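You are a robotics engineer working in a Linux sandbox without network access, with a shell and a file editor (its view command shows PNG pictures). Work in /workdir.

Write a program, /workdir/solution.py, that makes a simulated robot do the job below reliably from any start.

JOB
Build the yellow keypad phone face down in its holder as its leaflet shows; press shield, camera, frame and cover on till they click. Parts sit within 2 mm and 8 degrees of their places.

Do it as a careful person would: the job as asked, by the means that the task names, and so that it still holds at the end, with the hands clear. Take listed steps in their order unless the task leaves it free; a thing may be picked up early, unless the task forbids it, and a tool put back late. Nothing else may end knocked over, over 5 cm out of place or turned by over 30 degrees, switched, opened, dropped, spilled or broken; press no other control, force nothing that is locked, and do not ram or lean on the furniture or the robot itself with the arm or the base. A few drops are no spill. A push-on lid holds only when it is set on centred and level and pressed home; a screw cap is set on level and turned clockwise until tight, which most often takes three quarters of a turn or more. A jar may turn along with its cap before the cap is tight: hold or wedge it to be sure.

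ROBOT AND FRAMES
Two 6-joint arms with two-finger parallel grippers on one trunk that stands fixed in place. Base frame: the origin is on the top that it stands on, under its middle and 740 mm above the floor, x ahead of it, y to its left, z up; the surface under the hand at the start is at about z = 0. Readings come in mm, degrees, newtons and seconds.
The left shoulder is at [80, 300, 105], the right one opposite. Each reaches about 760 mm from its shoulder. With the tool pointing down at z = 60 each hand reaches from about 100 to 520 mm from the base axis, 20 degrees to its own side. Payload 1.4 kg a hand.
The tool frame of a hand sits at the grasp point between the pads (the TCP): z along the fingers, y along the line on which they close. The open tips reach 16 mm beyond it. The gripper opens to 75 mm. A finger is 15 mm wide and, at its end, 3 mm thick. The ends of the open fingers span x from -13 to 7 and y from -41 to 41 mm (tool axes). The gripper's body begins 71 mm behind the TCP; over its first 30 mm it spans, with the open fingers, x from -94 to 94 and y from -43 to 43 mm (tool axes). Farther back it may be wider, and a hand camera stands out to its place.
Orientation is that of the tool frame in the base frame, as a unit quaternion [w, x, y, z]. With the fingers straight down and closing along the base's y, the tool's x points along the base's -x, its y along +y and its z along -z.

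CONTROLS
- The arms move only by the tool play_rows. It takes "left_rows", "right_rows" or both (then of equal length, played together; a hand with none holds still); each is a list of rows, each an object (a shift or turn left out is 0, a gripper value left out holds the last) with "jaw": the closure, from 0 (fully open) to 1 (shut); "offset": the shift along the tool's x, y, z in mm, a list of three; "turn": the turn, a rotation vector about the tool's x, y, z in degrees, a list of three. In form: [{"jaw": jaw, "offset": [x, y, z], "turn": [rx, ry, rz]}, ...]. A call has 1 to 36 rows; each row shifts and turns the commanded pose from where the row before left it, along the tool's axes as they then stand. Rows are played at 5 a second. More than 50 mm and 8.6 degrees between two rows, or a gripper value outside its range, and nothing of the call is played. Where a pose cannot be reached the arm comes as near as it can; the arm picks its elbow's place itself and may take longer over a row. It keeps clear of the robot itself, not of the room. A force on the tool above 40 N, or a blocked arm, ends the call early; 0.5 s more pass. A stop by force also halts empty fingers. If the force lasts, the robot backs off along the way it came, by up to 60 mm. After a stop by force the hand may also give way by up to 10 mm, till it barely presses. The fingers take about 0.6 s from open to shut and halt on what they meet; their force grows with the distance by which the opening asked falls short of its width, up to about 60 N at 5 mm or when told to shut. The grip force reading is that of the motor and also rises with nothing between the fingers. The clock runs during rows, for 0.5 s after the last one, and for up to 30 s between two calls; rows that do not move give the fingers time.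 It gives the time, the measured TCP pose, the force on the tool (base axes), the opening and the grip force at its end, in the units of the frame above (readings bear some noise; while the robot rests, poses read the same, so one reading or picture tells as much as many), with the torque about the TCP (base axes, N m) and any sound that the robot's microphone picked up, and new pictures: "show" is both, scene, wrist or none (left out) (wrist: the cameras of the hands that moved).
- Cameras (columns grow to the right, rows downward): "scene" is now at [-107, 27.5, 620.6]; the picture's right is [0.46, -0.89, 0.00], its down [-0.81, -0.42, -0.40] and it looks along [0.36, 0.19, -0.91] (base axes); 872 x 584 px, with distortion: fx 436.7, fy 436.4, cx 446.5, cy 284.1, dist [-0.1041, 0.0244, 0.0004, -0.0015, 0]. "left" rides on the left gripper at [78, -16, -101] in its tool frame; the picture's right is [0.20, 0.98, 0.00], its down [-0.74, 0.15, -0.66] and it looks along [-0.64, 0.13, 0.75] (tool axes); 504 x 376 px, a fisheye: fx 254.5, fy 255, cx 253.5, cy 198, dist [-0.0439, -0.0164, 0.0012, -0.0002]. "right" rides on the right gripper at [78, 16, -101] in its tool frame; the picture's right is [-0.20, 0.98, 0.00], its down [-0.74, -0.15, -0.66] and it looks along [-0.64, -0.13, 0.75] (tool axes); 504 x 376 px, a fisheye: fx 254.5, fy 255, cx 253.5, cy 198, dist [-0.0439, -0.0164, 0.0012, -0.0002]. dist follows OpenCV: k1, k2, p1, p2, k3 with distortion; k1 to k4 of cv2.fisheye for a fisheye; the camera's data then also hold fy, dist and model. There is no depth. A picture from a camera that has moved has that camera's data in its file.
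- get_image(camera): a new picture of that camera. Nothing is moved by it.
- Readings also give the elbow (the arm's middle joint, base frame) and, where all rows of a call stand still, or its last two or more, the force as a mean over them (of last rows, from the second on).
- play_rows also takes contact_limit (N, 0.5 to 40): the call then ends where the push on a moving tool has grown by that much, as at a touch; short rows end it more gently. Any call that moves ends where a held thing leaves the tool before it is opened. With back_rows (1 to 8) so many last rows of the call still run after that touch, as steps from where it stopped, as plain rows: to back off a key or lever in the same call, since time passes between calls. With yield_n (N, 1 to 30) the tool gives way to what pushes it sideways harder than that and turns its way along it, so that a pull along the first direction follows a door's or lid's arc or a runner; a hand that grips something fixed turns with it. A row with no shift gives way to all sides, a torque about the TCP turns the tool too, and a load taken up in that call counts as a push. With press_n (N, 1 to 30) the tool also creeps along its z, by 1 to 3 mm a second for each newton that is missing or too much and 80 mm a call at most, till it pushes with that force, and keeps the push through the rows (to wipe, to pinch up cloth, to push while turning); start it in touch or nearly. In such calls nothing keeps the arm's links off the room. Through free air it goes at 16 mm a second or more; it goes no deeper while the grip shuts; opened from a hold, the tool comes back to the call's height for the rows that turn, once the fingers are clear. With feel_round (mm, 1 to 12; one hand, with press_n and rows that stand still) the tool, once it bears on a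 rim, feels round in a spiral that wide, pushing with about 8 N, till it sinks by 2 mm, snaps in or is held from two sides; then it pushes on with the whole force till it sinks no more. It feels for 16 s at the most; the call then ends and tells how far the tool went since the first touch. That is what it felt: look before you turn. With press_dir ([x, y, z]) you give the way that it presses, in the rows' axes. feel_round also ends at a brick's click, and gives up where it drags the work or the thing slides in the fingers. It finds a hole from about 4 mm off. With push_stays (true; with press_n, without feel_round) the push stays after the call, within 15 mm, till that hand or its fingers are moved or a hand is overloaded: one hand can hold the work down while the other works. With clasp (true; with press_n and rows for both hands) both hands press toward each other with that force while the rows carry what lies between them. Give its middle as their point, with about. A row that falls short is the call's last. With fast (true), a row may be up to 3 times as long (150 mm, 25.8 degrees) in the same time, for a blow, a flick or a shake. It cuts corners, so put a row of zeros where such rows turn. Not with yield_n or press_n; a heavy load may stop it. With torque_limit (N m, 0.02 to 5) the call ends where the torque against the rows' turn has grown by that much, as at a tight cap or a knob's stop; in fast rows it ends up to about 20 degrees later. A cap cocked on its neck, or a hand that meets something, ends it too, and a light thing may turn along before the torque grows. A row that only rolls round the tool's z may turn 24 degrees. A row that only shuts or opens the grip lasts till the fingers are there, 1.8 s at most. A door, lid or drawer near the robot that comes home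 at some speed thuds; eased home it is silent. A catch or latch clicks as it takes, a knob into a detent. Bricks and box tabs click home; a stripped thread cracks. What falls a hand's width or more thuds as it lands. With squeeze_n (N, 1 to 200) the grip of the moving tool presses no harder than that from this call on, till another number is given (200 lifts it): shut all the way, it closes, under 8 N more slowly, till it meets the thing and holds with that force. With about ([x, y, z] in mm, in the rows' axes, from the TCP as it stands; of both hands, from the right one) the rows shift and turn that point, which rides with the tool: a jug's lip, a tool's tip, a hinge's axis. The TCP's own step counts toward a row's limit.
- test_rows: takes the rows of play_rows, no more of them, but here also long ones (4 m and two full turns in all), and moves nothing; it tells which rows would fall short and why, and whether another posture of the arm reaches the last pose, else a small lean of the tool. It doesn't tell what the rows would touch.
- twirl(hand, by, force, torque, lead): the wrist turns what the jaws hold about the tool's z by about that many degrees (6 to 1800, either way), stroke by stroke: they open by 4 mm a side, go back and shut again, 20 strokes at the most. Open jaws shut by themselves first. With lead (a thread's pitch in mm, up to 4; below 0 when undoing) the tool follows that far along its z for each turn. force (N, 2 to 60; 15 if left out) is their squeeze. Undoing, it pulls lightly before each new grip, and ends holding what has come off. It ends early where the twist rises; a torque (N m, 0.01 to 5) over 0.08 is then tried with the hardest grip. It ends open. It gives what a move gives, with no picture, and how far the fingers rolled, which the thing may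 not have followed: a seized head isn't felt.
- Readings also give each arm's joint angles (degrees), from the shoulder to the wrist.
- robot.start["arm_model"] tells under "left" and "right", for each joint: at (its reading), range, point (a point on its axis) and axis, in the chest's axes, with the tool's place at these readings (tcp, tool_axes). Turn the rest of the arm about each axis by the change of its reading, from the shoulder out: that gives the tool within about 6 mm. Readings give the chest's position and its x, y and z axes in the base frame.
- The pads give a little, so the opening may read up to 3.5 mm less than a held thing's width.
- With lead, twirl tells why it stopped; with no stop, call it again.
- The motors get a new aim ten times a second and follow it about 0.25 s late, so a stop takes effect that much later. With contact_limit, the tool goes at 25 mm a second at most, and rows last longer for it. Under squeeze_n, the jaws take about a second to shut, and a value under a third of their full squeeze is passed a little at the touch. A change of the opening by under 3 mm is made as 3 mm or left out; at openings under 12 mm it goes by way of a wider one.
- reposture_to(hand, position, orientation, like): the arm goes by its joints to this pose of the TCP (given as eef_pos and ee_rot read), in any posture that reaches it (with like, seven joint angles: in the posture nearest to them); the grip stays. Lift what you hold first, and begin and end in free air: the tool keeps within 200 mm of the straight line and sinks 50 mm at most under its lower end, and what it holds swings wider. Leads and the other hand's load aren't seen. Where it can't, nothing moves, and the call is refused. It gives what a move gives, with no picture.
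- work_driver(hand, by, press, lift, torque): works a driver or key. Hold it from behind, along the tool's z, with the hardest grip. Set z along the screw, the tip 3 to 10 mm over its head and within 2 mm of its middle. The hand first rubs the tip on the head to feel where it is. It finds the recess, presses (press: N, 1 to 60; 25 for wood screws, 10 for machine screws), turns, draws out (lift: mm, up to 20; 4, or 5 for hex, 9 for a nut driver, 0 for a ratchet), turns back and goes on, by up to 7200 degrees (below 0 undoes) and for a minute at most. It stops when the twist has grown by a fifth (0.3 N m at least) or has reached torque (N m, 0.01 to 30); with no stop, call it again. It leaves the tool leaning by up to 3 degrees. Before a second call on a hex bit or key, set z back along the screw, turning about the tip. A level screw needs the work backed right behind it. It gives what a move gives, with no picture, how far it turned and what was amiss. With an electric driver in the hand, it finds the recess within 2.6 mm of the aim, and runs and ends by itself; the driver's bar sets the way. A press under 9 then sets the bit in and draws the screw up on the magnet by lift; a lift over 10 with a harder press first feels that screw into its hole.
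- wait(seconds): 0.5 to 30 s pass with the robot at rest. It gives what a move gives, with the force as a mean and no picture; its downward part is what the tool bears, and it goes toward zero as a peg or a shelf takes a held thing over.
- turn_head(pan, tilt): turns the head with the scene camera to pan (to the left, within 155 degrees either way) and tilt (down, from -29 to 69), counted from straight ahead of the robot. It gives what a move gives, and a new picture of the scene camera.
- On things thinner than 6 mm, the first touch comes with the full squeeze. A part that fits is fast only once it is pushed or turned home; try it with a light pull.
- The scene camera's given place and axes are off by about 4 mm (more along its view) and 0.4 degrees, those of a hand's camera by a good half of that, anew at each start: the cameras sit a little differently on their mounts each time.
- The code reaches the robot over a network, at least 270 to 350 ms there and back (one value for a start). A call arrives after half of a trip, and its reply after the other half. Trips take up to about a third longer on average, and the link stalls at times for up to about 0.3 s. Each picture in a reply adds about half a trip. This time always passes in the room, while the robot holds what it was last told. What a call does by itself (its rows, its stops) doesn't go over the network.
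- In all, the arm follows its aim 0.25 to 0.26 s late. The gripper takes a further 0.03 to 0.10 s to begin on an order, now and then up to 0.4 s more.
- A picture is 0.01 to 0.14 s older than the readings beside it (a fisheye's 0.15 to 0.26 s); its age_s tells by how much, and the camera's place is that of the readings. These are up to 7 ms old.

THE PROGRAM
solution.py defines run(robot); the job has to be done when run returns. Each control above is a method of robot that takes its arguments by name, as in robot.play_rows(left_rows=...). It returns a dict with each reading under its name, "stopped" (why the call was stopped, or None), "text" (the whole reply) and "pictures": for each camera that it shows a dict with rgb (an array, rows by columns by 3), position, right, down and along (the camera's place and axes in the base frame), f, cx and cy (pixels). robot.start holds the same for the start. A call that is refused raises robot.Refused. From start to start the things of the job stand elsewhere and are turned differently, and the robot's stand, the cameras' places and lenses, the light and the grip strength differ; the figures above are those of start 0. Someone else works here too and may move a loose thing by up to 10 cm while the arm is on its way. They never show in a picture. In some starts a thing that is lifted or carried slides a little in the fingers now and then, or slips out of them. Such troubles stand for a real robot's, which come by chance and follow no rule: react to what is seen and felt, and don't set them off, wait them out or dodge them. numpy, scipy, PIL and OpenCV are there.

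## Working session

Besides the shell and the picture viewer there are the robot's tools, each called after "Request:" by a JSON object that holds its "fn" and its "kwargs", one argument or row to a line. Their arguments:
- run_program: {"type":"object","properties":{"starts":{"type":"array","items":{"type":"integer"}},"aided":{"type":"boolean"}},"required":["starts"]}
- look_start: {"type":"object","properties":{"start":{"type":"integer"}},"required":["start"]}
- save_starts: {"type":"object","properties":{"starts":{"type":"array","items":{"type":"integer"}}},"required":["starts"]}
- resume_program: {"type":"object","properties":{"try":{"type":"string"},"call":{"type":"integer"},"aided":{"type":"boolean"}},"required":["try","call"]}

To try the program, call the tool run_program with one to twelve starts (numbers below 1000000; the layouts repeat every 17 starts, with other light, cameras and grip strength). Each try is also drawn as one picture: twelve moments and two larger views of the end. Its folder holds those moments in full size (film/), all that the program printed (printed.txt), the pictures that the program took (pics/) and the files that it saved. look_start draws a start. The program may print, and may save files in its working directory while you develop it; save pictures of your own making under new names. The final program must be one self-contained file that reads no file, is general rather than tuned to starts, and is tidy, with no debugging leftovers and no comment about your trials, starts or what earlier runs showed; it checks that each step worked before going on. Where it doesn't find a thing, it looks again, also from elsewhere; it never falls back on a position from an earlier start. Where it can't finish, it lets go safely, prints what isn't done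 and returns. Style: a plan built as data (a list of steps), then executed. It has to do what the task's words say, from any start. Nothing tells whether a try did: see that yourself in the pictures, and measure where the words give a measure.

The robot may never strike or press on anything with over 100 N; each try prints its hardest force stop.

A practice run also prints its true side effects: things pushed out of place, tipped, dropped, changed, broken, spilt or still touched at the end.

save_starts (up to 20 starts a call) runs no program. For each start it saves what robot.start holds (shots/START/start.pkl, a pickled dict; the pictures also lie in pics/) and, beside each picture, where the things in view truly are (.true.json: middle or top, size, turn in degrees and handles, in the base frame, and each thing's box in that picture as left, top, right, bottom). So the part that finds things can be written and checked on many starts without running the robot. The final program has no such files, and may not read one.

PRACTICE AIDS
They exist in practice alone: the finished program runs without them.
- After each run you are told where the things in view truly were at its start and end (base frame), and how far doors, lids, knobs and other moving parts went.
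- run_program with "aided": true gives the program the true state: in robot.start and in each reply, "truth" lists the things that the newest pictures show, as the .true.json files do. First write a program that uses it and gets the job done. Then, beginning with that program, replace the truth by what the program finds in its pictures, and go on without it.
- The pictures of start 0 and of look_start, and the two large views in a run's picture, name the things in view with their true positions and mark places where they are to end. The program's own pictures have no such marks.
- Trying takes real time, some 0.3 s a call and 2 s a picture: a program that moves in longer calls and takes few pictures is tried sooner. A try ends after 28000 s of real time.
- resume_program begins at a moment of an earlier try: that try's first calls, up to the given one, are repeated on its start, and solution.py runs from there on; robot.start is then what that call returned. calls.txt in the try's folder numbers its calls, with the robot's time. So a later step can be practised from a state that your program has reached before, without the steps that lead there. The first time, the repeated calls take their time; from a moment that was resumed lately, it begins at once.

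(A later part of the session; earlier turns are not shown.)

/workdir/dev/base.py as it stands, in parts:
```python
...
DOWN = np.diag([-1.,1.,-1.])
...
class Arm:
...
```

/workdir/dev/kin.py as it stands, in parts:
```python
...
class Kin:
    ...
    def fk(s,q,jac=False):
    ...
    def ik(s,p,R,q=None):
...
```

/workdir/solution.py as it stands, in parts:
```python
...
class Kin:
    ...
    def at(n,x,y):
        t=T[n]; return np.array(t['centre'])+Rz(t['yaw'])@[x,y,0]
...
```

```bash
cd /workdir/dev; for f in base.py kin.py cam.py data.py v.py mos.py m0.py m1.py m2.py m3.py; do echo "### $f"; cat $f; done; cat ../solution.py
```

```text
### base.py
import numpy as np, pickle, time
from scipy.spatial.transform import Rotation as Rot

def quat_R(q):
    return Rot.from_quat([q[1], q[2], q[3], q[0]]).as_matrix()
def R_quat(R):
    x,y,z,w = Rot.from_matrix(R).as_quat(); return [w,x,y,z]
DOWN = np.diag([-1.,1.,-1.])
def Rz(a): return Rot.from_euler('z',a,degrees=True).as_matrix()
def Ry(a): return Rot.from_euler('y',a,degrees=True).as_matrix()
def Rx(a): return Rot.from_euler('x',a,degrees=True).as_matrix()

class Arm:
    def __init__(s, robot, side, log):
        s.r=robot; s.side=side; s.log=log; s.last=robot.start
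        s.cp=np.array(robot.start[side+'_eef_pos']); s.cR=quat_R(robot.start[side+'_ee_rot'])
    @property
    def p(s): return np.array(s.last[s.side+'_eef_pos'])
    @property
    def R(s): return quat_R(s.last[s.side+'_ee_rot'])
    def rows(s,p,R,step=40,dstep=8,n=None):
        p=np.array(p,float)
        rv=Rot.from_matrix(s.cR.T@R).as_rotvec(degrees=True)
        n=n or max(1,int(np.ceil(max(np.linalg.norm(p-s.cp)/step,np.linalg.norm(rv)/dstep))))
        rows=[];Rc=s.cR
        for i in range(n):
            rows.append({'offset':(Rc.T@(p-s.cp)/n).tolist(),'turn':(rv/n).tolist()})
            Rc=Rc@Rot.from_rotvec(rv/n,degrees=True).as_matrix()
        return rows
    def play(s,rows,tag='',**kw):
        o=s.r.play_rows(**{s.side+'_rows':rows},**kw); s.last=o
        s.log.append((tag,s.side,s.cp.copy(),s.cR.copy(),o))
        return o
    def go(s,p,R,tag='',jaw=None,hold=1,step=40,**kw):
        rows=s.rows(p,R,step=step)+[{'offset':[0,0,0]}]*hold
        if jaw is not None: rows[0]=dict(rows[0],jaw=jaw)
        s.cp=np.array(p,float); s.cR=R
        o=s.play(rows,tag,**kw)
        print(tag,'cmd',np.round(p,1),'err',np.round(s.p-s.cp,1),'rot',np.round(Rot.from_matrix(s.R@R.T).as_rotvec(degrees=True),1),'F',o[s.side+'_contact_force'],'t',o['time'],o['stopped'])
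        return o
### kin.py
import numpy as np, pickle
from scipy.spatial.transform import Rotation as Rot
from base import *
class Kin:
    def __init__(s,start,side):
        m=start['arm_model'][side]; idx=[0,1,3,4,5,6]; s.idx=idx
        ch=np.array(start['chest position'])
        s.at=np.array(m['at'])[idx]; s.rng=np.array(m['range'])[idx]
        s.pt=np.array(m['point'])[idx]+ch; s.ax=np.array(m['axis'])[idx]; s.ax/=np.linalg.norm(s.ax,axis=1)[:,None]
        s.tcp=np.array(m['tcp'])+ch; u,_,vt=np.linalg.svd(np.array(m['tool_axes']).T); s.R0=u@vt
    def fk(s,q,jac=False):
        R=np.eye(3);t=np.zeros(3);A=[];P=[]
        for i in range(6):
            a=R@s.ax[i];p=R@s.pt[i]+t;A.append(a);P.append(p)
            Ri=Rot.from_rotvec(a*np.radians(q[i]-s.at[i])).as_matrix()
            R=Ri@R;t=Ri@(t-p)+p
        p=R@s.tcp+t
        if jac:
            J=np.array([np.r_[np.cross(a,p-pp)*np.pi/180,a] for a,pp in zip(A,P)]).T
            return p,R@s.R0,J
        return p,R@s.R0
    def ik(s,p,R,q=None):
        q=s.at.copy() if q is None else np.array(q,float)
        W=np.array([1,1,1,3,3,3.])
        for _ in range(60):
            pp,RR,J=s.fk(q,True)
            e=np.r_[p-pp,Rot.from_matrix(R@RR.T).as_rotvec(degrees=True)]
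            if np.abs(e).max()<0.01: break
            Jw=J*W[:,None]
            d=np.linalg.solve(Jw.T@Jw+0.02*np.eye(6),Jw.T@(e*W))
            q=q+d*min(1,20/np.abs(d).max())
        return q,np.abs(e).max()
### cam.py
import numpy as np, cv2, json, pickle
from base import *
from PIL import Image
class Cam:
    def __init__(s,pic):
        s.rgb=pic['rgb']; s.p=np.array(pic['position'],float)
        u,_,vt=np.linalg.svd(np.array([pic['right'],pic['down'],pic['along']],float).T); s.R=u@vt
        s.f=np.array([pic['f'],pic['fy']]); s.c=np.array([pic['cx'],pic['cy']]); s.k=np.array(pic['dist']); s.fish=pic['model']=='fisheye'
    def projc(s,X):
        k=s.k
        if s.fish:
            r=np.hypot(X[...,0],X[...,1])+1e-9; t=np.arctan2(r,X[...,2]); t2=t*t
            d=t*(1+t2*(k[0]+t2*(k[1]+t2*(k[2]+t2*k[3]))))/r
            return X[...,:2]*d[...,None]*s.f+s.c
        x=X[...,0]/X[...,2];y=X[...,1]/X[...,2];r2=x*x+y*y
        d=1+r2*(k[0]+r2*(k[1]+r2*k[4]))
        return np.stack([x*d+2*k[2]*x*y+k[3]*(r2+2*x*x),y*d+k[2]*(r2+2*y*y)+2*k[3]*x*y],-1)*s.f+s.c
    def proj(s,X): return s.projc((X-s.p)@s.R)
    def rayc(s,uv):
        m=(np.asarray(uv,float)-s.c)/s.f;k=s.k
        if s.fish:
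            d=np.hypot(m[...,0],m[...,1])+1e-9;t=d.copy()
            for _ in range(12):
                t2=t*t;t=d/(1+t2*(k[0]+t2*(k[1]+t2*(k[2]+t2*k[3]))))
            return np.concatenate([m*(np.sin(t)/d)[...,None],np.cos(t)[...,None]],-1)
        x=m.copy()
        for _ in range(15):
            X=np.concatenate([x,np.ones_like(x[...,:1])],-1)
            x=x+m-(s.projc(X)-s.c)/s.f
        X=np.concatenate([x,np.ones_like(x[...,:1])],-1); return X/np.linalg.norm(X,axis=-1,keepdims=True)
    def onplane(s,uv,z):
        d=s.rayc(uv)@s.R.T; return s.p+d*((z-s.p[2])/d[...,2])[...,None]
    def ortho(s,c,R,w,h,res,interp=cv2.INTER_CUBIC):
        """view of plane through c with axes R[:,0] (right), R[:,1] (up)"""
        xs=(np.arange(int(round(w/res)))+.5)*res-w/2; ys=h/2-(np.arange(int(round(h/res)))+.5)*res
        X=np.asarray(c,float)+xs[None,:,None]*R[:,0]+ys[:,None,None]*R[:,1]
        uv=s.proj(X).astype(np.float32)
        return cv2.remap(s.rgb,uv[...,0],uv[...,1],interp)
def load(f):
    d=json.load(open(f.replace('.png','.json'))); d['rgb']=np.array(Image.open(f).convert('RGB')); return Cam(d)
def tile(ims,cols):
    h=max(i.shape[0] for i in ims);w=max(i.shape[1] for i in ims)
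    W=np.zeros((h*((len(ims)+cols-1)//cols),w*cols,3),np.uint8)
    for j,im in enumerate(ims):
        if im.ndim==2: im=np.dstack([im]*3)
        W[(j//cols)*h:(j//cols)*h+im.shape[0],(j%cols)*w:(j%cols)*w+im.shape[1]]=np.clip(im,0,255)
    return W
def save(im,f='/workdir/tmp/a.png'): Image.fromarray(np.clip(im,0,255).astype(np.uint8)).save(f)
### data.py
from cam import *
from kin import Kin
import glob
RUNS={'003':1,'004':10,'005':13,'006':7}
def views(run):
    st=RUNS[run]
    log=pickle.load(open(glob.glob(f'/workdir/runs/{run}_*/log.pkl')[0],'rb'))
    out=[]
    for tag,side,cp,cR,o in log:
        if o.get('pictures') and side in o['pictures']:
            c=Cam(o['pictures'][side]); c.tag=tag; c.side=side; c.o={k:v for k,v in o.items() if k not in('pictures','truth')}; c.cp=cp;c.cR=cR; c.run=run; c.i=len(out); out.append(c)
    return out
def truth(st):
    d={}
    for c in ['scene','left','right']:
        for t in json.load(open(f'/workdir/shots/{st}/pics/000_{c}.true.json'))['things']: d[t['name']]=t
    return d
### v.py
import numpy as np, cv2, pickle, glob, json, time
from scipy.spatial.transform import Rotation
from cam import tile, save
SIDE_SHADE=0.65; TRUST=1.0
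for f in ('a_geom','b_shape','c_vision'): exec(open(f'/workdir/dev/src/{f}.py').read())
np.set_printoptions(linewidth=200,suppress=True,precision=2)
RUNS={'003':1,'004':10,'005':13,'006':7}
def quat_R(q): return Rotation.from_quat([q[1],q[2],q[3],q[0]]).as_matrix()
def crude_fingers(p,side,w):
    cam=np.array([78,-16 if side=='left' else 16,-101.]); s=1 if side=='left' else -1
    T=inv(pose(cam,upright([[0.2*s,0.98,0],[-0.74,0.15*s,-0.66],[-0.64,0.13*s,0.75]])))
    for sg in(-1,1):
        pts=[(x,sg*(w/2+y),z) for z,xs,ys in((18,(-6,6),(-2,5)),(-55,(-40,28),(-2,24)),(-80,(-40,28),(-2,26))) for x in xs for y in ys]
        p.hidden|=p.outline(carry(T,pts))
    p.hidden[285:,70:440]=1
def views(run):
    log=pickle.load(open(glob.glob(f'/workdir/runs/{run}_*/log.pkl')[0],'rb'))
    out=[]
    for tag,side,cp,cR,o in log:
        if o.get('pictures') and side in o['pictures']:
            c=Picture(o['pictures'][side]); c.tag=tag; c.side=side; c.o={k:v for k,v in o.items() if k not in('pictures','truth')}; c.cp=cp;c.cR=cR; c.run=run; c.i=len(out); out.append(c)
            c.hid0=c.hidden.copy()
            crude_fingers(c,side,o[side+'_width'])
    return out
def truth(st):
    d={}
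    for c in ['scene','left','right']:
        for t in json.load(open(f'/workdir/shots/{st}/pics/000_{c}.true.json'))['things']: d[t['name']]=t
    return d
def tpose(t): return flat(*t['centre'][:2],t['foot_top_z'][0],t['yaw'])
def D(*s): return np.diag(np.array(s,float)**2)
### mos.py
from v import *
def mosaic(items,low,high,level,cell=0.125,maxang=45,sharp=0.0,az=None):
    sh=Sheet(np.array(low,float),np.array(high,float),level,cell); acc=0;ws=1e-9
    for p,T in items:
        im,val=sh.sample(p,T); eye=inv(T)[:3,3]; P=sh.points(1); d=P-eye; r=np.linalg.norm(d,axis=-1); c=-d[...,2]/r
        w=cv2.erode(val,np.ones((9,9)))*np.clip((c-np.cos(np.radians(maxang)))*8,0,1)*(c*100/r)**3
        if az is not None: w=w*np.clip((d[...,0]*np.cos(np.radians(az))+d[...,1]*np.sin(np.radians(az)))/r-0.35,0,1)
        if w.sum()<1e-3: continue
        g=(im.mean(-1)*w).sum()/w.sum()
        acc=acc+im*w[...,None]*(120/g)**0.7; ws=ws+w
    im=(acc/ws[...,None]).astype(np.float32)
    if sharp: im=im+sharp*(im-blur(im,0.6/cell))
    return sh,im
def grid(sh,im,step=5,over=None):
    im=np.ascontiguousarray(np.clip(im[::-1],0,255).astype(np.uint8)); H,W=im.shape[:2]
    X=lambda x:int(round((x-sh.origin[0])/sh.cell)); Y=lambda y:H-1-int(round((y-sh.origin[1])/sh.cell))
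    xs=[x for x in range(-200,200,step) if 0<=X(x)<W]; ys=[y for y in range(-200,200,step) if 0<=Y(y)<H]
    for x in xs:
        for y in ys: cv2.circle(im,(X(x),Y(y)),1 if (x%10 or y%10) else 2,(255,0,255),-1)
        if x%10==0: cv2.putText(im,str(x),(X(x)-10,12),0,0.4,(255,255,255),1)
    for y in ys:
        if y%10==0: cv2.putText(im,str(y),(0,Y(y)+4),0,0.4,(255,255,255),1)
    for o in over or []:
        cv2.polylines(im,[np.array([[X(a),Y(b)] for a,b in o[0]],np.int32)],True,(0,255,255),1)
    return im
### m0.py
from v import *
YEL=(205,155,25); WOOD=(185,160,125); GRN=(35,110,60); DGR=(62,64,68); BLK=(20,20,20); GOLD=(190,140,40)
shell=ring(box(0,0,56,134,0,8,YEL,7),box(0,0,53,131,0,8,YEL,5.5))+box(0,60,54,12,0,1.5,YEL,5)+box(0,23,54,66,0,1.5,YEL)+box(0,-60,54,12,0,1.5,YEL,5)+box(23.5,-32,7,50,0,1.5,YEL)+box(-23.5,-32,7,50,0,1.5,YEL)+box(0,21.5,35,44,1.5,1.5,BLK)
board=box(0,0,48,125,0,1.2,GRN)+box(6,34,12,10,1.2,2,DGR)
frame=box(0,45,56,44,0,9,DGR,7)+box(0,-53,56,28,0,9,DGR,7)+box(26,0,4,100,0,5,DGR)+box(-26,0,4,100,0,5,DGR)+box(0,30,56,30,0,5,DGR)+box(0,-40,56,16,0,5,DGR)+disc(-18,56,7,9,9,(230,220,190))+disc(-2,56,8,9,9,BLK)
cover=box(0,0,56,134,0,7,YEL,7)+disc(-18,56,6,7,7,(230,220,190))+disc(-2,56,7,7,7,BLK)
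rack=box(0,0,340,160,0,6,WOOD)+box(0,42,332,6,6,13,WOOD)+box(0,-42,332,6,6,13,WOOD)
HR=Shape(rack+moved(shell,129,0,13)+moved(board,43,0,13)+moved(frame,-43,0,13)+moved(cover,-129,0,13),15)
def show(p,shape,T,cell=0.5):
    sh=Sheet(shape.low-8,shape.high+8,shape.level,cell); im,val=sh.sample(p,T); c,cv=sh.paint(shape,inv(T)[:3,3])
    e=cv2.Canny(np.clip(c,0,255).astype(np.uint8),40,80)>0; im=im*(0.4+0.8*val[...,None]); im[e]=im[e]*0.4+np.array([150,0,150]); return im[::-1]
if __name__=='__main__':
    ims=[]
    for run in('003','004','005'):
        T=truth(RUNS[run]); W=tpose(T['front shell'])@flat(-129,0,-13)
        for p in views(run):
            if p.side!='left' or p.tag not in('cover','frame','board','shell','circuit board','front shell') and not p.tag.startswith('L'): continue
            t=time.time(); g=inv(p.read)@W
            (s,g1),=search(p,HR,g,25,[-4,-2,0,2,4],2.0,ground=(70,110,150))
            g2,H,m,vis=fit(p,HR,g,D(20,20,20,4,4,4),2.0,9,start=g1)
            g3,H,m,vis=fit(p,HR,g,D(20,20,20,4,4,4),1.0,6,start=g2)
            Ct=W@inv(g3)
            print(run,p.i,p.tag,'%.2f %.2f %.2f'%(s,m,vis),Ct[:3,3]-p.read[:3,3],rotvec(Ct[:3,:3]@p.read[:3,:3].T),'%.1fs'%(time.time()-t))
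            if p.i%5==0: ims.append(show(p,HR,g3,0.6))
    save(tile(ims[:12],3))
### m1.py
from m0 import *
from mos import *
rack=box(0,0,340,160,0,6,WOOD)+box(0,44,332,6,6,13,np.multiply(WOOD,1.1))+box(0,-44,332,6,6,13,np.multiply(WOOD,1.1))
HR=Shape(rack+moved(shell,129,0,13)+moved(board,43,0,13)+moved(frame,-43,0,13)+moved(cover,-129,0,13),15)
S={'shell':(Shape(shell,1.5),129),'board':(Shape(board,1.2),43),'frame':(Shape(frame,7),-43),'cover':(Shape(cover,7),-129)}
items={k:[] for k in S}; items['rack']=[]
for run in('003','004','005'):
    T=truth(RUNS[run]); W=tpose(T['front shell'])@flat(-129,0,-13)
    for p in views(run):
        if p.side!='left' or p.tag not in('cover','frame','board','shell','circuit board','front shell') and not p.tag.startswith('L'): continue
        g=inv(p.read)@W
        (s,g1),=search(p,HR,g,25,[-4,-2,0,2,4],2.0,ground=(70,110,150))
        g2,H,m,vis=fit(p,HR,g,D(20,20,20,4,4,4),2.0,9,start=g1)
        g3,H,m,vis=fit(p,HR,g,D(20,20,20,4,4,4),1.0,9,start=g2)
        if m<0.4: continue
        items['rack'].append((p,g3))
        for k,(sh,x) in S.items():
            g=g3@flat(x,0,13); e=inv(g)[:3,3]
            if np.hypot(*e[:2])>1.3*e[2]: continue
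            g4,H,m,vis=fit(p,sh,g,D(1,1,1,.3,.3,.3),0.5,9)
            if vis>0.5 and m>0.4: items[k].append((p,g4))
print({k:len(v) for k,v in items.items()})
pickle.dump(items,open('items1.pkl','wb'))
save(tile([grid(*mosaic(items[k],(-32,-70),(32,70),z,0.11,32,1.0)) for k,z in(('shell',2),('board',1.4),('frame',7))],3))
### m2.py
from mos import *
items=pickle.load(open('items1.pkl','rb'))
def zoom(p,T,c,w,h,cell):
    """virtual pinhole view aimed at point c of the part"""
    X=carry(T,np.array(c,float)); z=X/np.linalg.norm(X); up=T[:3,2]; x=np.cross(z,up); x/=np.linalg.norm(x); y=np.cross(z,x)
    xs=(np.arange(int(w/cell))-w/cell/2)*cell; ys=(np.arange(int(h/cell))-h/cell/2)*cell
    uv=p.project(X+xs[None,:,None]*x+ys[:,None,None]*y).astype(np.float32)
    im=cv2.remap(p.rgb,uv,None,cv2.INTER_CUBIC); im=im+0.8*(im-blur(im,0.5/cell))
    e=inv(T)[:3,3]-c
    im=np.clip(im*1.15,0,255).astype(np.uint8)
    cv2.putText(im,'%s/%d d%.0f inc%.0f az%.0f'%(p.run,p.i,np.linalg.norm(e),np.degrees(np.arccos(e[2]/np.linalg.norm(e))),np.degrees(np.arctan2(e[1],e[0]))),(2,12),0,0.45,(255,0,255),1)
    return im
def best(items,c,n,lo=35,hi=62,dx=0):
    L=[]
    for p,T in items:
        T=T@flat(dx[0],0,dx[1]) if dx else T
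        e=inv(T)[:3,3]-c; d=np.linalg.norm(e); inc=np.degrees(np.arccos(e[2]/d)); uv=p.project(carry(T,np.array(c,float))).astype(int)
        if lo<inc<hi and 25<uv[1]<350 and 20<uv[0]<480 and not p.hidden[uv[1],uv[0]]: L.append((d,p,T))
    L.sort(key=lambda x:x[0]); return [(p,T) for d,p,T in L[:n]]
if __name__=='__main__':
    ims=[]
    for x,c in ((129,(0,50,3)),(129,(0,-50,3)),(43,(0,45,2)),(-43,(0,15,5)),(-43,(0,-35,5))):
        ims+=[zoom(p,T,c,70,46,0.145) for p,T in best(items['rack'],c,4,dx=(x,13))]
    save(tile(ims,4))
### m3.py
from m0 import *
from mos import *
WH=(200,200,195); GREY=(150,152,150); RED=(190,45,35); BLUE=(35,75,170); PUR=(100,40,130)
key=box(0,0,45,47,0,5,(165,167,170))
bat=box(0,0,38,56,0,5,(40,125,65))+box(0,26,38,4,5,5,BLK)
ear=box(0,0,16,8,0,4,BLUE)+box(0,0,10,5,4,4,WH)
camr=box(0,0,9,9,0,4,(35,35,38))+disc(0,0,5.5,4,4,(40,50,85))
mot=box(0,0,7,15,0,5,RED)+box(0,0,4,9,5,5,WH)
spk=box(0,0,22,15,0,5,(35,35,35))+disc(0,0,12,5,5,GOLD)+disc(0,0,7,5,5,(50,50,50))
sim=box(0,0,25,15,0,0.8,WH)+box(-7,0,8,12,0.8,0.8,PUR)
small={'key':(key,-35,-90,45,47),'bat':(bat,-35,78,38,56),'ear':(ear,42,-112,16,8),'cam':(camr,42,-37,9,9),'mot':(mot,42,38,7,15),'spk':(spk,42,78,22,15),'sim':(sim,42,116,25,15)}
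pr=box(0,0,136,270,0,6,WOOD)
for k,(s,x,y,w,l) in small.items(): pr+=moved(s,x,y,13)+box(x,y,w*.7,l*.7,6,13,WOOD)
for x,y,w,l in((-35,-6,42,52),(42,-75,26,18),(42,0,8,8)): pr+=box(x,y,w*.7,l*.7,6,13,WOOD)
SR=Shape(pr,13)
hold=box(0,0,68,146,0,28,(GREY,(50,75,105)))+box(0,70,16,5,28,28,RED)+box(0,83,20,20,0,3,GREY)+box(0,-83,20,20,0,3,GREY)
HO=Shape(hold,28)
if __name__=='__main__':
    items={'srack':[],'holder':[]}; ims=[]
    for run in('003','004','005','006'):
        T=truth(RUNS[run]); W=tpose(T['square camera'])@flat(-42,37,-13)
        Hw={'003':flat(350,-30,0,-90),'004':flat(350,150,0,-90),'005':flat(350,150,0,-90),'006':flat(350,-30,0,-90)}[run]
        for p in views(run):
            for key_,shape,Wp in(('srack',SR,W),('holder',HO,Hw)):
                g=inv(p.read)@Wp; e=inv(g)[:3,3]
                if np.hypot(e[0],max(0,abs(e[1])-(80 if key_=='srack' else 30)))>1.0*e[2]: continue
                r=search(p,shape,g,25,[-6,-3,0,3,6],2.0,ground=(70,110,150))
                g2,H,m,vis=fit(p,shape,g,D(20,20,10,3,3,4),2.0,9,start=r[0][1])
                g3,H,m,vis=fit(p,shape,g,D(20,20,10,3,3,4),1.0,9,start=g2)
                g3,H,m,vis=fit(p,shape,g,D(20,20,10,3,3,4),0.6,9,start=g3)
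                Ct=Wp@inv(g3)
                if vis<0.3: continue
                if p.i%4==0: print(key_,run,p.i,p.tag,'%.2f %.2f %.2f'%(r[0][0],m,vis),Ct[:3,3]-p.read[:3,3],rotvec(Ct[:3,:3]@p.read[:3,:3].T))
                if m>0.4: items[key_].append((p,g3))
    pickle.dump(items,open('items2.pkl','wb')); print({k:len(v) for k,v in items.items()})
    save(tile([grid(*mosaic(items['srack'],(-72,-140),(72,140),17.5,0.22,35,1.0),10),grid(*mosaic(items['holder'],(-45,-100),(45,100),28,0.157,35,1.0))],2))
import numpy as np, pickle, time
from scipy.spatial.transform import Rotation as Rot

def quat_R(q):
    return Rot.from_quat([q[1], q[2], q[3], q[0]]).as_matrix()
def R_quat(R):
    x,y,z,w = Rot.from_matrix(R).as_quat(); return [w,x,y,z]
DOWN = np.diag([-1.,1.,-1.])
def Rz(a): return Rot.from_euler('z',a,degrees=True).as_matrix()
def Ry(a): return Rot.from_euler('y',a,degrees=True).as_matrix()
def Rx(a): return Rot.from_euler('x',a,degrees=True).as_matrix()

class Arm:
    def __init__(s, robot, side, log):
        s.r=robot; s.side=side; s.log=log; s.last=robot.start
        s.cp=np.array(robot.start[side+'_eef_pos']); s.cR=quat_R(robot.start[side+'_ee_rot'])
    @property
    def p(s): return np.array(s.last[s.side+'_eef_pos'])
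    @property
    def R(s): return quat_R(s.last[s.side+'_ee_rot'])
    def rows(s,p,R,step=40,dstep=8,n=None):
        p=np.array(p,float)
        rv=Rot.from_matrix(s.cR.T@R).as_rotvec(degrees=True)
        n=n or max(1,int(np.ceil(max(np.linalg.norm(p-s.cp)/step,np.linalg.norm(rv)/dstep))))
        rows=[];Rc=s.cR
        for i in range(n):
            rows.append({'offset':(Rc.T@(p-s.cp)/n).tolist(),'turn':(rv/n).tolist()})
            Rc=Rc@Rot.from_rotvec(rv/n,degrees=True).as_matrix()
        return rows
    def play(s,rows,tag='',**kw):
        o=s.r.play_rows(**{s.side+'_rows':rows},**kw); s.last=o
        s.log.append((tag,s.side,s.cp.copy(),s.cR.copy(),o))
        return o
    def go(s,p,R,tag='',jaw=None,hold=1,step=40,**kw):
        rows=s.rows(p,R,step=step)+[{'offset':[0,0,0]}]*hold
        if jaw is not None: rows[0]=dict(rows[0],jaw=jaw)
        s.cp=np.array(p,float); s.cR=R
        o=s.play(rows,tag,**kw)
        print(tag,'cmd',np.round(p,1),'err',np.round(s.p-s.cp,1),'rot',np.round(Rot.from_matrix(s.R@R.T).as_rotvec(degrees=True),1),'F',o[s.side+'_contact_force'],'t',o['time'],o['stopped'])
        return o
class Kin:
    def __init__(s,start,side):
        m=start['arm_model'][side]; idx=[0,1,3,4,5,6]; s.idx=idx
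        ch=np.array(start['chest position'])
        s.at=np.array(m['at'])[idx]; s.rng=np.array(m['range'])[idx]
        s.pt=np.array(m['point'])[idx]+ch; s.ax=np.array(m['axis'])[idx]; s.ax/=np.linalg.norm(s.ax,axis=1)[:,None]
        s.tcp=np.array(m['tcp'])+ch; u,_,vt=np.linalg.svd(np.array(m['tool_axes']).T); s.R0=u@vt
    def fk(s,q,jac=False):
        R=np.eye(3);t=np.zeros(3);A=[];P=[]
        for i in range(6):
            a=R@s.ax[i];p=R@s.pt[i]+t;A.append(a);P.append(p)
            Ri=Rot.from_rotvec(a*np.radians(q[i]-s.at[i])).as_matrix()
            R=Ri@R;t=Ri@(t-p)+p
        p=R@s.tcp+t
        if jac:
            J=np.array([np.r_[np.cross(a,p-pp)*np.pi/180,a] for a,pp in zip(A,P)]).T
            return p,R@s.R0,J
        return p,R@s.R0
    def ik(s,p,R,q=None):
        q=s.at.copy() if q is None else np.array(q,float)
        W=np.array([1,1,1,3,3,3.])
        for _ in range(60):
            pp,RR,J=s.fk(q,True)
            e=np.r_[p-pp,Rot.from_matrix(R@RR.T).as_rotvec(degrees=True)]
            if np.abs(e).max()<0.01: break
            Jw=J*W[:,None]
            d=np.linalg.solve(Jw.T@Jw+0.02*np.eye(6),Jw.T@(e*W))
            q=q+d*min(1,20/np.abs(d).max())
        return q,np.abs(e).max()

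def view_pose(side,target,yaw,tilt,tipz,off=24):
    R=Rz(yaw)@Ry(-tilt)@DOWN
    cam=np.array([78,-16 if side=='left' else 16,-101.])
    camz=tipz+(R@(cam-[0,0,16]))[2]
    a=np.radians(41-off); d=R@np.array([-np.sin(a),0.03*(1 if side=='left' else -1),np.cos(a)])
    c=np.array(target)-d*(target[2]-camz)/d[2]
    return c-R@cam,R

def run(robot):
    log=[]; t0=time.time(); rng=np.random.default_rng(0)
    T={t['name']:t for t in robot.start['truth']}
    A={s:Arm(robot,s,log) for s in('left','right')}
    K={s:Kin(robot.start,s) for s in A}
    def ok(s,p,R):
        q,e=K[s].ik(np.array(p,float),R); return e<0.1 and np.all(q>K[s].rng[:,0]+2) and np.all(q<K[s].rng[:,1]-2)
    def at(n,x,y):
        t=T[n]; return np.array(t['centre'])+Rz(t['yaw'])@[x,y,0]
    first=[2]
    def go(s,p,R,name,**kw):
        a=A[s]
        if not ok(s,p,R): print('skip ik',name); return
        t=robot.test_rows(**{s+'_rows':a.rows(p,R)})
        bad='short' in t['text'] and 'row ' in t['text'] and 'no row' not in t['text'].lower()
        if first[0]>0 or bad: print('TEST',{k:v for k,v in t.items() if k!='pictures'}); first[0]-=1
        if bad: return
        o=a.go(p,R,name,**kw)
        if 'out of reach' in o['text'] or o['stopped']: a.cp,a.cR=a.p,a.R; print('RESYNC')
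    def shoot(s,name,c,views,tz=44):
        for yaw,tilt in views:
            p,R=view_pose(s,c,yaw,tilt,tz)
            if p[0]>505: continue
            go(s,p,R,name,show='wrist',hold=2)
    L,Rr=A['left'],A['right']
    go('right',[330,-200,110],DOWN,'mid')
    for n in ('ringer speaker','square camera','blue earpiece'):
        shoot('right',n,at(n,0,0),[(100,0),(100,30),(60,30),(20,30),(-30,30)],40)
    shoot('right','key',at('rubber keypad',0,0),[(0,25),(70,25),(130,25)],42)
    shoot('right','bat',at('green battery',0,0),[(90,25),(45,25),(0,25),(-60,20)],42)
    shoot('right','shield',at('shield can',0,0),[(0,20),(45,25),(100,25)],42)
    shoot('right','disp',at('display module',0,0),[(110,25),(45,25),(0,10)],42)
    shoot('right','holder',np.array([400,-30,25.]),[(110,10),(90,25),(45,25),(0,25),(0,40),(-50,20)],54)
    shoot('right','holder',np.array([310,-30,25.]),[(-60,0),(-50,25),(0,25),(0,40),(45,25),(100,25)],54)
    go('right',[220,-60,70],DOWN,'mid')
    for j in (0,0.2,0.4,0.6,0.8,1.0,0):
        Rr.go([220,-60,70],DOWN,'rfing',jaw=j,hold=4,show='wrist')
    # dither test, with pictures of the holder
    k=K['right']; base=np.array([385,-30,62.]); go('right',base,DOWN,'mid')
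    for amp,n in ((0,1),(1.2,6),(1.6,10)):
        for rep in range(8):
            p=base+rng.normal(size=3)*3; q,_=k.ik(p,DOWN); rows=[]
            for i in range(n+1):
                pp,RR=k.fk(q+amp*(1-0.75*i/max(n-1,1))*(-1)**i*(i<n)*np.array([0.5,1,-0.9,0.7,0.8,0.8]))
                rows+=Rr.rows(pp,RR); Rr.cp,Rr.cR=pp,RR
            Rr.play(rows,'dith%d'%n,show='wrist')
    o=robot.reposture_to(hand='right',position=[300,-100,120],orientation=R_quat(DOWN)); Rr.last=o; Rr.cp=np.array([300,-100,120.]);Rr.cR=DOWN
    print(o['text'][:300],o['right_eef_pos'])
    go('left',[300,150,90],DOWN,'mid')
    go('left',[220,80,70],DOWN,'mid')
    for j in (0,0.2,0.4,0.6,0.8,1.0,0):
        L.go([220,80,70],DOWN,'lfing',jaw=j,hold=4,show='wrist')
    # the right fingers seen by the left camera
    go('left',[300,110,110],Rz(60)@DOWN,'see')
    go('left',[300,90,110],Rz(-60)@DOWN,'see')
    for roll in (0,90):
        go('right',[300,-100,120],Rx(70)@Rz(roll)@DOWN,'show',jaw=0.7)
        go('left',[330,70,110],Rz(-20)@Rx(-25)@DOWN,'see')
        for y in (-20,10,40):
            go('right',[265,y,110],Rx(70)@Rz(roll)@DOWN,'show',jaw=0.7)
            o=robot.get_image(camera='left'); log.append(('seefing','left',L.cp,L.cR,dict(Rr.last,pictures=o['pictures'])))
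        go('right',[280,-100,120],Rx(70)@Rz(roll)@DOWN,'show',jaw=0.7)
    print('real',time.time()-t0)
    pickle.dump(log,open('log.pkl','wb'))
```

View /workdir/start0/pics/000_scene.png

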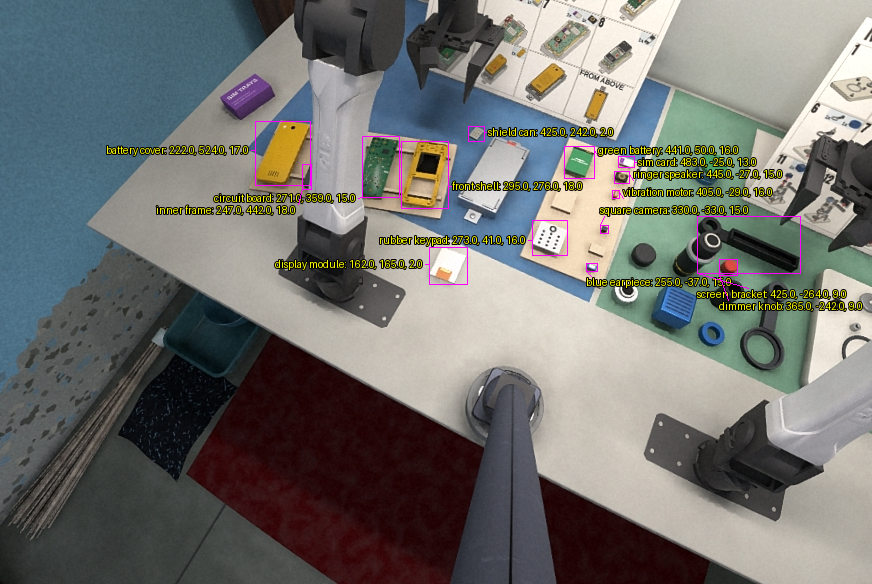

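```bash
cd /workdir; cat dev/base.py > solution.py; sed -n '4,$p' dev/kin.py >> solution.py; cat >> solution.py <<'EOF'

def run(robot):
    log=[]; t0=time.time(); rng=np.random.default_rng(0)
    A={s:Arm(robot,s,[]) for s in('left','right')}
    K={s:Kin(robot.start,s) for s in A}
    def play(tag,qs):
        rows={}
        for s in A:
            a=A[s]; rr=[]
            for q in qs[s]:
                p,R=K[s].fk(q); rr+=a.rows(p,R,n=1); a.cp,a.cR=p,R
            rows[s+'_rows']=rr
        o=robot.play_rows(**rows)
        log.append((tag,{s:np.array(qs[s]) for s in A},{k:v for k,v in o.items() if k not in('pictures','truth')}))
        if o['stopped'] or 'out of reach' in o['text']: print(tag,o['text'][:300])
    cur={s:K[s].at.copy() for s in A}
    for pl,pr in (([330,200,70],[330,-260,130]),([440,110,70],[420,-200,130]),([250,430,70],[230,-200,130])):
        q0={s:K[s].ik(np.array(p,float),DOWN)[0] for s,p in(('left',pl),('right',pr))}
        play('go',{s:[cur[s]+(q0[s]-cur[s])*f for f in np.linspace(0,1,13)[1:]] for s in A})
        sg={}
        for s in A:
            J=K[s].fk(q0[s],True)[2]; v=np.linalg.solve(J,[0,0,-1,0,0,0]); print(s,q0[s].round(1),v.round(3))
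            sg[s]=np.array([1,1,np.sign(v[2]),np.sign(v[3]),1,1])
        amp=np.array([2,3.5,2.5,2.5,2.5,2.5])
        for d,n,reps in((1,1,4),(1,3,4),(1,7,4),(-1,3,3)):
            for r in range(reps):
                e=rng.normal(size=6)*0.15
                play('re%d_%d'%(d,n),{s:[q0[s]+e-d*sg[s]*amp*f for f in [1,1]+list(np.linspace(1,0,n+1)[1:])] for s in A})
        play('re1_3',{s:[q0[s]-sg[s]*amp*f for f in [1,1,2/3,1/3,0]] for s in A})
        for i in range(1,11): play('creep',{s:[q0[s]+sg[s]*0.08*i] for s in A})
        for a in (0.3,0.6,0.9,1.2):
            play('re1_3',{s:[q0[s]-sg[s]*amp*f for f in [1,1,2/3,1/3,0]] for s in A})
            for i in range(2): play('pulse%.1f'%a,{s:[q0[s]+sg[s]*a,q0[s]] for s in A})
        cur=q0
    print('real',time.time()-t0, 'sim',log[-1][2]['time'])
    pickle.dump((log,{k:v for k,v in robot.start.items() if k not in('pictures','truth')}),open('log.pkl','wb'))
EOF
```

```text
(no output)
```

Request:
{"fn": "run_program", "kwargs": {
  "starts": [0,1,3]
}}

```text
start 0: the program ran to its end; ended at 158 s after 117 calls; force stops 0; side effects: none; picture: runs/007_start0/film.png
truly, at the start (base frame, mm): front shell middle [295.0, 276.0, 18.0], turned -74.0 degrees; rubber keypad middle [273.0, 41.0, 16.0], turned -87.0 degrees; display module middle [162.0, 165.0, 2.0], turned -85.0 degrees; blue earpiece middle [255.0, -37.0, 15.0], turned -87.0 degrees; circuit board middle [271.0, 359.0, 15.0], turned -74.0 degrees; torch lamp middle [457.0, -27.0, 8.0], turned 88.0 degrees; vibration motor middle [405.0, -29.0, 16.0], turned -87.0 degrees; ringer speaker middle [445.0, -27.0, 15.0], turned -87.0 degrees; sim card middle [483.0, -25.0, 13.0], turned -87.0 degrees; green battery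 middle [441.0, 50.0, 16.0], turned -87.0 degrees; shield can middle [425.0, 242.0, 2.0], turned -6.0 degrees; square camera middle [330.0, -33.0, 15.0], turned -87.0 degrees; inner frame middle [247.0, 442.0, 18.0], turned -74.0 degrees; battery cover middle [222.0, 524.0, 17.0], turned -74.0 degrees; screen bracket middle [425.0, -264.0, 9.0], turned -90.0 degrees; dimmer knob middle [365.0, -242.0, 9.0], turned -90.0 degrees
truly, at the end (base frame, mm): front shell middle [295.0, 276.0, 18.0], turned -74.0 degrees; rubber keypad middle [273.0, 41.0, 16.0], turned -87.0 degrees; display module middle [162.0, 165.0, 2.0], turned -85.0 degrees; blue earpiece middle [255.0, -37.0, 15.0], turned -87.0 degrees; circuit board middle [271.0, 359.0, 15.0], turned -74.0 degrees; torch lamp middle [457.0, -27.0, 8.0], turned 88.0 degrees; vibration motor middle [405.0, -29.0, 16.0], turned -87.0 degrees; ringer speaker middle [445.0, -27.0, 15.0], turned -87.0 degrees; sim card middle [483.0, -25.0, 13.0], turned -87.0 degrees; green battery middle [441.0, 50.0, 16.0], turned -87.0 degrees; shield can middle [425.0, 242.0, 2.0], turned -6.0 degrees; square camera middle [330.0, -33.0, 15.0], turned -87.0 degrees; inner frame middle [247.0, 442.0, 18.0], turned -74.0 degrees; battery cover middle [222.0, 524.0, 17.0], turned -74.0 degrees; sim tray packet middle [305.0, 675.0, 14.0], turned -15.0 degrees; housing rack middle [259.0, 400.0, 7.0], turned -74.0 degrees
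.0, 352.9
re1_7 time: 124.5
left_eef_pos: [251.8, 543.5, 130.7]
left_ee_rot: [0.305, 0.014, 0.927, -0.22]
left_contact_force: [-0.4, 0.3, -0.6]
left_wrist_torque: [0.03, 0.09, 0.01]
left_width: 75.0
left_grasp_force: 0.1
left_joint angles: [-67.0, 19.8, 0.0, 85.4, 87.8, 47.4, -73.8]
left_elbow: [103.1, 401.0, 352.9
re1_7 time: 125.5
left_eef_pos: [250.8, 544.8, 132.5]
left_ee_rot: [0.31, 0.014, 0.926, -0.217]
left_contact_force: [0.8, 2.6, 0.4]
left_wrist_torque: [-0.01, 0.05, -0.01]
left_width: 75.0
left_grasp_force: 0.1
left_joint angles: [-67.5, 19.6, 0.0, 85.4, 87.9, 47.0, -74.2]
left_elbow: [102.1, 400.1, 354.0
re1_7 time: 126.6
left_eef_pos: [250.4, 545.6, 132.8]
left_ee_rot: [0.313, 0.012, 0.925, -0.216]
left_contact_force: [1.2, 2.4, 0.3]
left_wrist_torque: [-0.01, 0.05, 0.01]
left_width: 75.0
left_grasp_force: 0.0
left_joint angles: [-67.7, 19.5, 0.0, 85.4, 87.7, 46.8, -74.2]
left_elbow: [101.1, 399.9, 354.1
re1_3 time: 133.1
left_eef_pos: [249.6, 545.3, 135.7]
left_ee_rot: [0.319, 0.015, 0.924, -0.21]
left_contact_force: [0.5, -1.5, -0.9]
left_wrist_torque: [0.01, -0.01, 0.01]
left_width: 75.0
left_grasp_force: 0.1
left_joint angles: [-68.0, 18.6, 0.0, 85.9, 87.5, 46.4, -74.7]
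left_elbow: [98.9, 397.0, 354.9
re1_3 time: 144.8
left_eef_pos: [249.7, 546.0, 135.5]
left_ee_rot: [0.326, 0.016, 0.922, -0.21]
left_contact_force: [0.3, -0.6, -0.5]
left_wrist_torque: [0.02, 0.02, 0.01]
left_width: 75.0
left_grasp_force: 0.1
left_joint angles: [-68.4, 18.6, 0.0, 86.2, 87.3, 45.7, -75.3]
left_elbow: [98.0, 397.0, 355.0]
re1_3 time: 148.3
left_eef_pos: [249.1, 547.7, 138.0]
left_ee_rot: [0.33, 0.013, 0.921, -0.209]
left_contact_force: [0.9, 0.5, -0.5]
left_wrist_torque: [-0.01, 0.03, -0.05]
left_width: 75.0
left_grasp_force: 0.1
left_joint angles: [-68.8, 18.6, 0.0, 85.7, 87.7, 45.3, -75.4]
left_elbow: [98.0, 397.0, 355.0
re1_3 time: 151.8
left_eef_pos: [248.4, 550.4, 137.7]
left_ee_rot: [0.334, 0.011, 0.92, -0.205]
left_contact_force: [1.0, 0.5, 0.5]
left_wrist_torque: [0.0, 0.03, 0.02]
left_width: 75.0
left_grasp_force: 0.0
left_joint angles: [-69.3, 18.6, 0.0, 85.7, 87.4, 45.0, -75.6]
left_elbow: [96.9, 397.9, 355.1]
le
re1_3 time: 155.4
left_eef_pos: [247.7, 550.1, 136.7]
left_ee_rot: [0.336, 0.012, 0.919, -0.205]
left_contact_force: [0.7, -1.6, 0.8]
left_wrist_torque: [-0.01, 0.04, 0.05]
left_width: 75.0
left_grasp_force: 0.1
left_joint angles: [-69.4, 18.5, 0.0, 86.1, 87.2, 44.9, -75.8]
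left_elbow: [97.0, 396.8, 355.0
real 185.11985063552856 sim 158.0

start 1: the program ran to its end; ended at 157 s after 117 calls; force stops 0; side effects: none; picture: runs/007_start1/film.png
truly, at the start (base frame, mm): front shell middle [387.0, 94.0, 18.0], turned -84.0 degrees; rubber keypad middle [184.0, -143.0, 16.0], turned -94.0 degrees; display module middle [455.0, -30.0, 6.0], turned -140.0 degrees; blue earpiece middle [156.0, -218.0, 15.0], turned -94.0 degrees; circuit board middle [378.0, 179.0, 15.0], turned -84.0 degrees; torch lamp middle [347.0, -212.0, 8.0], turned -12.0 degrees; vibration motor middle [306.0, -228.0, 16.0], turned -94.0 degrees; ringer speaker middle [346.0, -231.0, 15.0], turned -94.0 degrees; sim card middle [384.0, -233.0, 13.0], turned -94.0 degrees; green battery middle [351.0, -154.0, 16.0], turned -94.0 degrees; shield can middle [230.0, 27.0, 2.0], turned 141.0 degrees; square camera middle [231.0, -223.0, 15.0], turned -94.0 degrees; inner frame middle [369.0, 265.0, 18.0], turned -84.0 degrees; battery cover middle [361.0, 351.0, 17.0], turned -84.0 degrees; zoom lens middle [330.0, -372.0, 48.0], turned -90.0 degrees; housing rack middle [374.0, 222.0, 7.0], turned -84.0 degrees
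truly, at the end (base frame, mm): front shell middle [387.0, 94.0, 18.0], turned -84.0 degrees; rubber keypad middle [184.0, -143.0, 16.0], turned -94.0 degrees; display module middle [455.0, -30.0, 6.0], turned -140.0 degrees; blue earpiece middle [156.0, -218.0, 15.0], turned -94.0 degrees; circuit board middle [378.0, 179.0, 15.0], turned -84.0 degrees; torch lamp middle [347.0, -212.0, 8.0], turned -12.0 degrees; vibration motor middle [306.0, -228.0, 16.0], turned -94.0 degrees; ringer speaker middle [346.0, -231.0, 15.0], turned -94.0 degrees; sim card middle [384.0, -233.0, 13.0], turned -94.0 degrees; green battery middle [351.0, -154.0, 16.0], turned -94.0 degrees; shield can middle [230.0, 27.0, 2.0], turned 141.0 degrees; square camera middle [231.0, -223.0, 15.0], turned -94.0 degrees; inner frame middle [369.0, 265.0, 18.0], turned -84.0 degrees; battery cover middle [361.0, 351.0, 17.0], turned -84.0 degrees; sim tray packet middle [305.0, 475.0, 14.0], turned -15.0 degrees; adapter ring middle [240.0, -298.0, 12.0], turned -90.0 degrees
 393.0, 355
re1_7 time: 123.2
left_eef_pos: [251.8, 542.9, 138.6]
left_ee_rot: [0.305, 0.016, 0.93, -0.205]
left_contact_force: [1.2, 2.3, 1.4]
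left_wrist_torque: [0.02, 0.08, -0.05]
left_width: 74.9
left_grasp_force: 0.1
left_joint angles: [-66.7, 18.0, 0.0, 85.4, 87.4, 48.0, -72.8]
left_elbow: [99.9, 392.9, 355.9]

re1_7 time: 124.2
left_eef_pos: [250.7, 543.8, 139.4]
left_ee_rot: [0.309, 0.013, 0.928, -0.206]
left_contact_force: [0.5, 0.8, -0.9]
left_wrist_torque: [0.04, 0.06, -0.01]
left_width: 74.9
left_grasp_force: 0.1
left_joint angles: [-67.2, 18.0, 0.0, 85.4, 87.6, 47.5, -73.1]
left_elbow: [98.9, 394.0, 356.0
re1_7 time: 125.2
left_eef_pos: [249.8, 544.2, 139.3]
left_ee_rot: [0.31, 0.013, 0.928, -0.205]
left_contact_force: [0.5, 0.1, 0.0]
left_wrist_torque: [0.01, 0.02, 0.01]
left_width: 74.9
left_grasp_force: 0.0
left_joint angles: [-67.4, 17.9, 0.0, 85.4, 87.6, 47.5, -73.3]
left_elbow: [98.9, 394.0, 356.0]
l
re1_3 time: 131.7
left_eef_pos: [249.2, 543.6, 144.2]
left_ee_rot: [0.316, 0.016, 0.927, -0.199]
left_contact_force: [0.7, -2.2, -1.4]
left_wrist_torque: [0.05, 0.04, 0.03]
left_width: 74.9
left_grasp_force: 0.1
left_joint angles: [-67.6, 16.9, 0.0, 85.6, 87.7, 47.1, -73.6]
left_elbow: [97.0, 390.0, 358.0
re1_3 time: 143.3
left_eef_pos: [248.6, 543.6, 142.4]
left_ee_rot: [0.322, 0.016, 0.925, -0.199]
left_contact_force: [0.7, -1.3, -0.2]
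left_wrist_torque: [0.02, 0.04, -0.03]
left_width: 74.9
left_grasp_force: 0.1
left_joint angles: [-68.0, 16.9, 0.0, 86.3, 87.3, 46.5, -74.2]
left_elbow: [95.8, 390.1, 358.
re1_3 time: 146.9
left_eef_pos: [247.0, 545.5, 144.4]
left_ee_rot: [0.325, 0.013, 0.925, -0.197]
left_contact_force: [0.4, -1.8, -0.1]
left_wrist_torque: [0.01, 0.03, 0.0]
left_width: 74.9
left_grasp_force: 0.1
left_joint angles: [-68.6, 16.8, 0.0, 86.0, 87.5, 46.3, -74.3]
left_elbow: [95.0, 390.2, 357.9]
re1_3 time: 150.6
left_eef_pos: [246.7, 546.7, 145.7]
left_ee_rot: [0.33, 0.011, 0.923, -0.196]
left_contact_force: [0.7, 0.4, -0.4]
left_wrist_torque: [-0.03, 0.09, 0.06]
left_width: 74.9
left_grasp_force: 0.0
left_joint angles: [-68.9, 16.8, 0.0, 85.8, 87.6, 45.8, -74.4]
left_elbow: [95.0, 390.2, 357.9]
re1_3 time: 154.1
left_eef_pos: [246.6, 547.6, 145.8]
left_ee_rot: [0.335, 0.012, 0.922, -0.194]
left_contact_force: [0.6, 1.8, 0.2]
left_wrist_torque: [0.0, 0.11, -0.03]
left_width: 74.9
left_grasp_force: 0.0
left_joint angles: [-69.2, 16.6, 0.0, 86.1, 87.3, 45.3, -74.8]
left_elbow: [94.1, 389.0, 357.9]

real 176.731219291687 sim 156.6

start 3: the program ran to its end; ended at 181 s after 117 calls; force stops 0; side effects: none; picture: runs/007_start3/film.png
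truly, at the start (base frame, mm): front shell middle [370.0, -18.0, 18.0], turned -88.0 degrees; rubber keypad middle [277.0, -243.0, 16.0], turned -91.0 degrees; display module middle [182.0, -55.0, 2.0], turned -36.0 degrees; blue earpiece middle [254.0, -319.0, 15.0], turned -91.0 degrees; circuit board middle [367.0, 68.0, 15.0], turned -88.0 degrees; torch lamp middle [205.0, -221.0, 2.0], turned -97.0 degrees; vibration motor middle [404.0, -321.0, 16.0], turned -91.0 degrees; ringer speaker middle [444.0, -322.0, 15.0], turned -91.0 degrees; sim card middle [482.0, -322.0, 13.0], turned -91.0 degrees; green battery middle [445.0, -245.0, 16.0], turned -91.0 degrees; shield can middle [211.0, -121.0, 2.0], turned -55.0 degrees; square camera middle [329.0, -320.0, 15.0], turned -91.0 degrees; inner frame middle [365.0, 154.0, 18.0], turned -88.0 degrees; battery cover middle [362.0, 240.0, 17.0], turned -88.0 degrees; small parts rack middle [367.0, -279.0, 7.0], turned -91.0 degrees; sim tray packet middle [305.0, 375.0, 14.0], turned -15.0 degrees
truly, at the end (base frame, mm): front shell middle [370.0, -18.0, 18.0], turned -88.0 degrees; rubber keypad middle [277.0, -243.0, 16.0], turned -91.0 degrees; display module middle [182.0, -55.0, 2.0], turned -36.0 degrees; blue earpiece middle [254.0, -319.0, 15.0], turned -91.0 degrees; circuit board middle [367.0, 68.0, 15.0], turned -88.0 degrees; torch lamp middle [205.0, -221.0, 2.0], turned -97.0 degrees; vibration motor middle [404.0, -321.0, 16.0], turned -91.0 degrees; ringer speaker middle [444.0, -322.0, 15.0], turned -91.0 degrees; sim card middle [482.0, -322.0, 13.0], turned -91.0 degrees; green battery middle [445.0, -245.0, 16.0], turned -91.0 degrees; shield can middle [211.0, -121.0, 2.0], turned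 -55.0 degrees; inner frame middle [365.0, 154.0, 18.0], turned -88.0 degrees; battery cover middle [362.0, 240.0, 17.0], turned -88.0 degrees; sim tray packet middle [305.0, 375.0, 14.0], turned -15.0 degrees; adapter ring middle [240.0, -398.0, 12.0], turned -90.0 degrees; small parts rack middle [367.0, -279.0, 7.0], turned -91.0 degrees
, 0.04]
left_width: 74.9
left_grasp_force: 0.0
left_joint angles: [14.8, 32.7, 0.0, 47.0, 87.6, 79.3, 14.3]
left_elbow: [217.2, 258.0, 326.8]
re1_7 time: 81.6
left_eef_pos: [438.8, 162.4, 198.3]
left_ee_rot: [0.091, 0.016, 0.988, -0.125]
left_contact_force: [2.3, -0.6, 0.1]
left_wrist_torque: [-0.01, -0.03, 0.08]
left_width: 74.9
left_grasp_force: 0.1
left_joint angles: [13.8, 31.6, 0.0, 47.0, 87.7, 78.4, 13.3]
left_elbow: [213.8, 262.0, 330.0]
re1_7 time: 82.7
left_eef_pos: [436.7, 166.7, 206.5]
left_ee_rot: [0.099, 0.016, 0.986, -0.135]
left_contact_force: [5.2, -2.3, 2.2]
left_wrist_torque: [0.05, -0.01, 0.03]
left_width: 74.9
left_grasp_force: 0.1
left_joint angles: [12.9, 30.3, 0.0, 47.3, 87.8, 77.3, 12.6]
left_elbow: [208.9, 266.2, 332.9]

re1_3 time: 89.8
left_eef_pos: [433.1, 166.5, 206.6]
left_ee_rot: [0.095, 0.016, 0.985, -0.14]
left_contact_force: [-0.5, -0.4, -1.7]
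left_wrist_torque: [-0.01, 0.0, 0.04]
left_width: 74.9
left_grasp_force: 0.0
left_joint angles: [12.7, 29.4, 0.0, 48.8, 87.5, 76.6, 12.5]
left_elbow: [206.0, 267.0, 335.0]

re1_3 time: 101.9
left_eef_pos: [430.4, 173.1, 216.6]
left_ee_rot: [0.106, 0.02, 0.983, -0.152]
left_contact_force: [3.2, -2.7, 1.9]
left_wrist_torque: [0.08, -0.01, 0.01]
left_width: 74.9
left_grasp_force: 0.1
left_joint angles: [11.5, 27.5, 0.0, 49.6, 87.3, 75.2, 11.2]
left_elbow: [198.9, 272.2, 339.1]

re1_3 time: 105.7
left_eef_pos: [429.7, 179.1, 221.8]
left_ee_rot: [0.111, 0.021, 0.981, -0.159]
left_contact_force: [1.0, -0.5, -1.6]
left_wrist_torque: [0.0, -0.01, 0.06]
left_width: 74.9
left_grasp_force: 0.0
left_joint angles: [10.3, 26.9, 0.0, 49.5, 87.7, 74.1, 10.1]
left_elbow: [196.9, 275.0, 341.2]
re1_3 time: 109.4
left_eef_pos: [427.5, 183.6, 232.0]
left_ee_rot: [0.125, 0.022, 0.977, -0.169]
left_contact_force: [2.9, 0.1, 1.6]
left_wrist_torque: [0.02, 0.02, 0.03]
left_width: 74.9
left_grasp_force: 0.0
left_joint angles: [9.3, 25.1, 0.0, 49.9, 87.4, 73.0, 9.4]
left_elbow: [189.9, 279.0, 344.0]
lef
re1_3 time: 113.2
left_eef_pos: [425.1, 188.6, 239.2]
left_ee_rot: [0.132, 0.023, 0.975, -0.178]
left_contact_force: [2.9, -0.1, 2.6]
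left_wrist_torque: [0.03, 0.02, 0.02]
left_width: 74.9
left_grasp_force: 0.0
left_joint angles: [8.2, 24.0, 0.0, 50.1, 87.6, 71.7, 8.4]
left_elbow: [186.1, 282.0, 345.8]
le
left [-29.    0.5 116.7  62.8  90.  -29. ] [-0.     0.052  0.181 -0.233 -0.    -0.   ]
right [ 25.   -7.9 110.8  77.1  90.   25. ] [ 0.    -0.003  0.23  -0.227  0.     0.   ]
real 193.72603487968445 sim 180.6
```

```bash
ls /workdir/runs
```

```text
002_start1
003_start1
004_start10
005_start13
006_start7
007_start0
007_start1
007_start3
```

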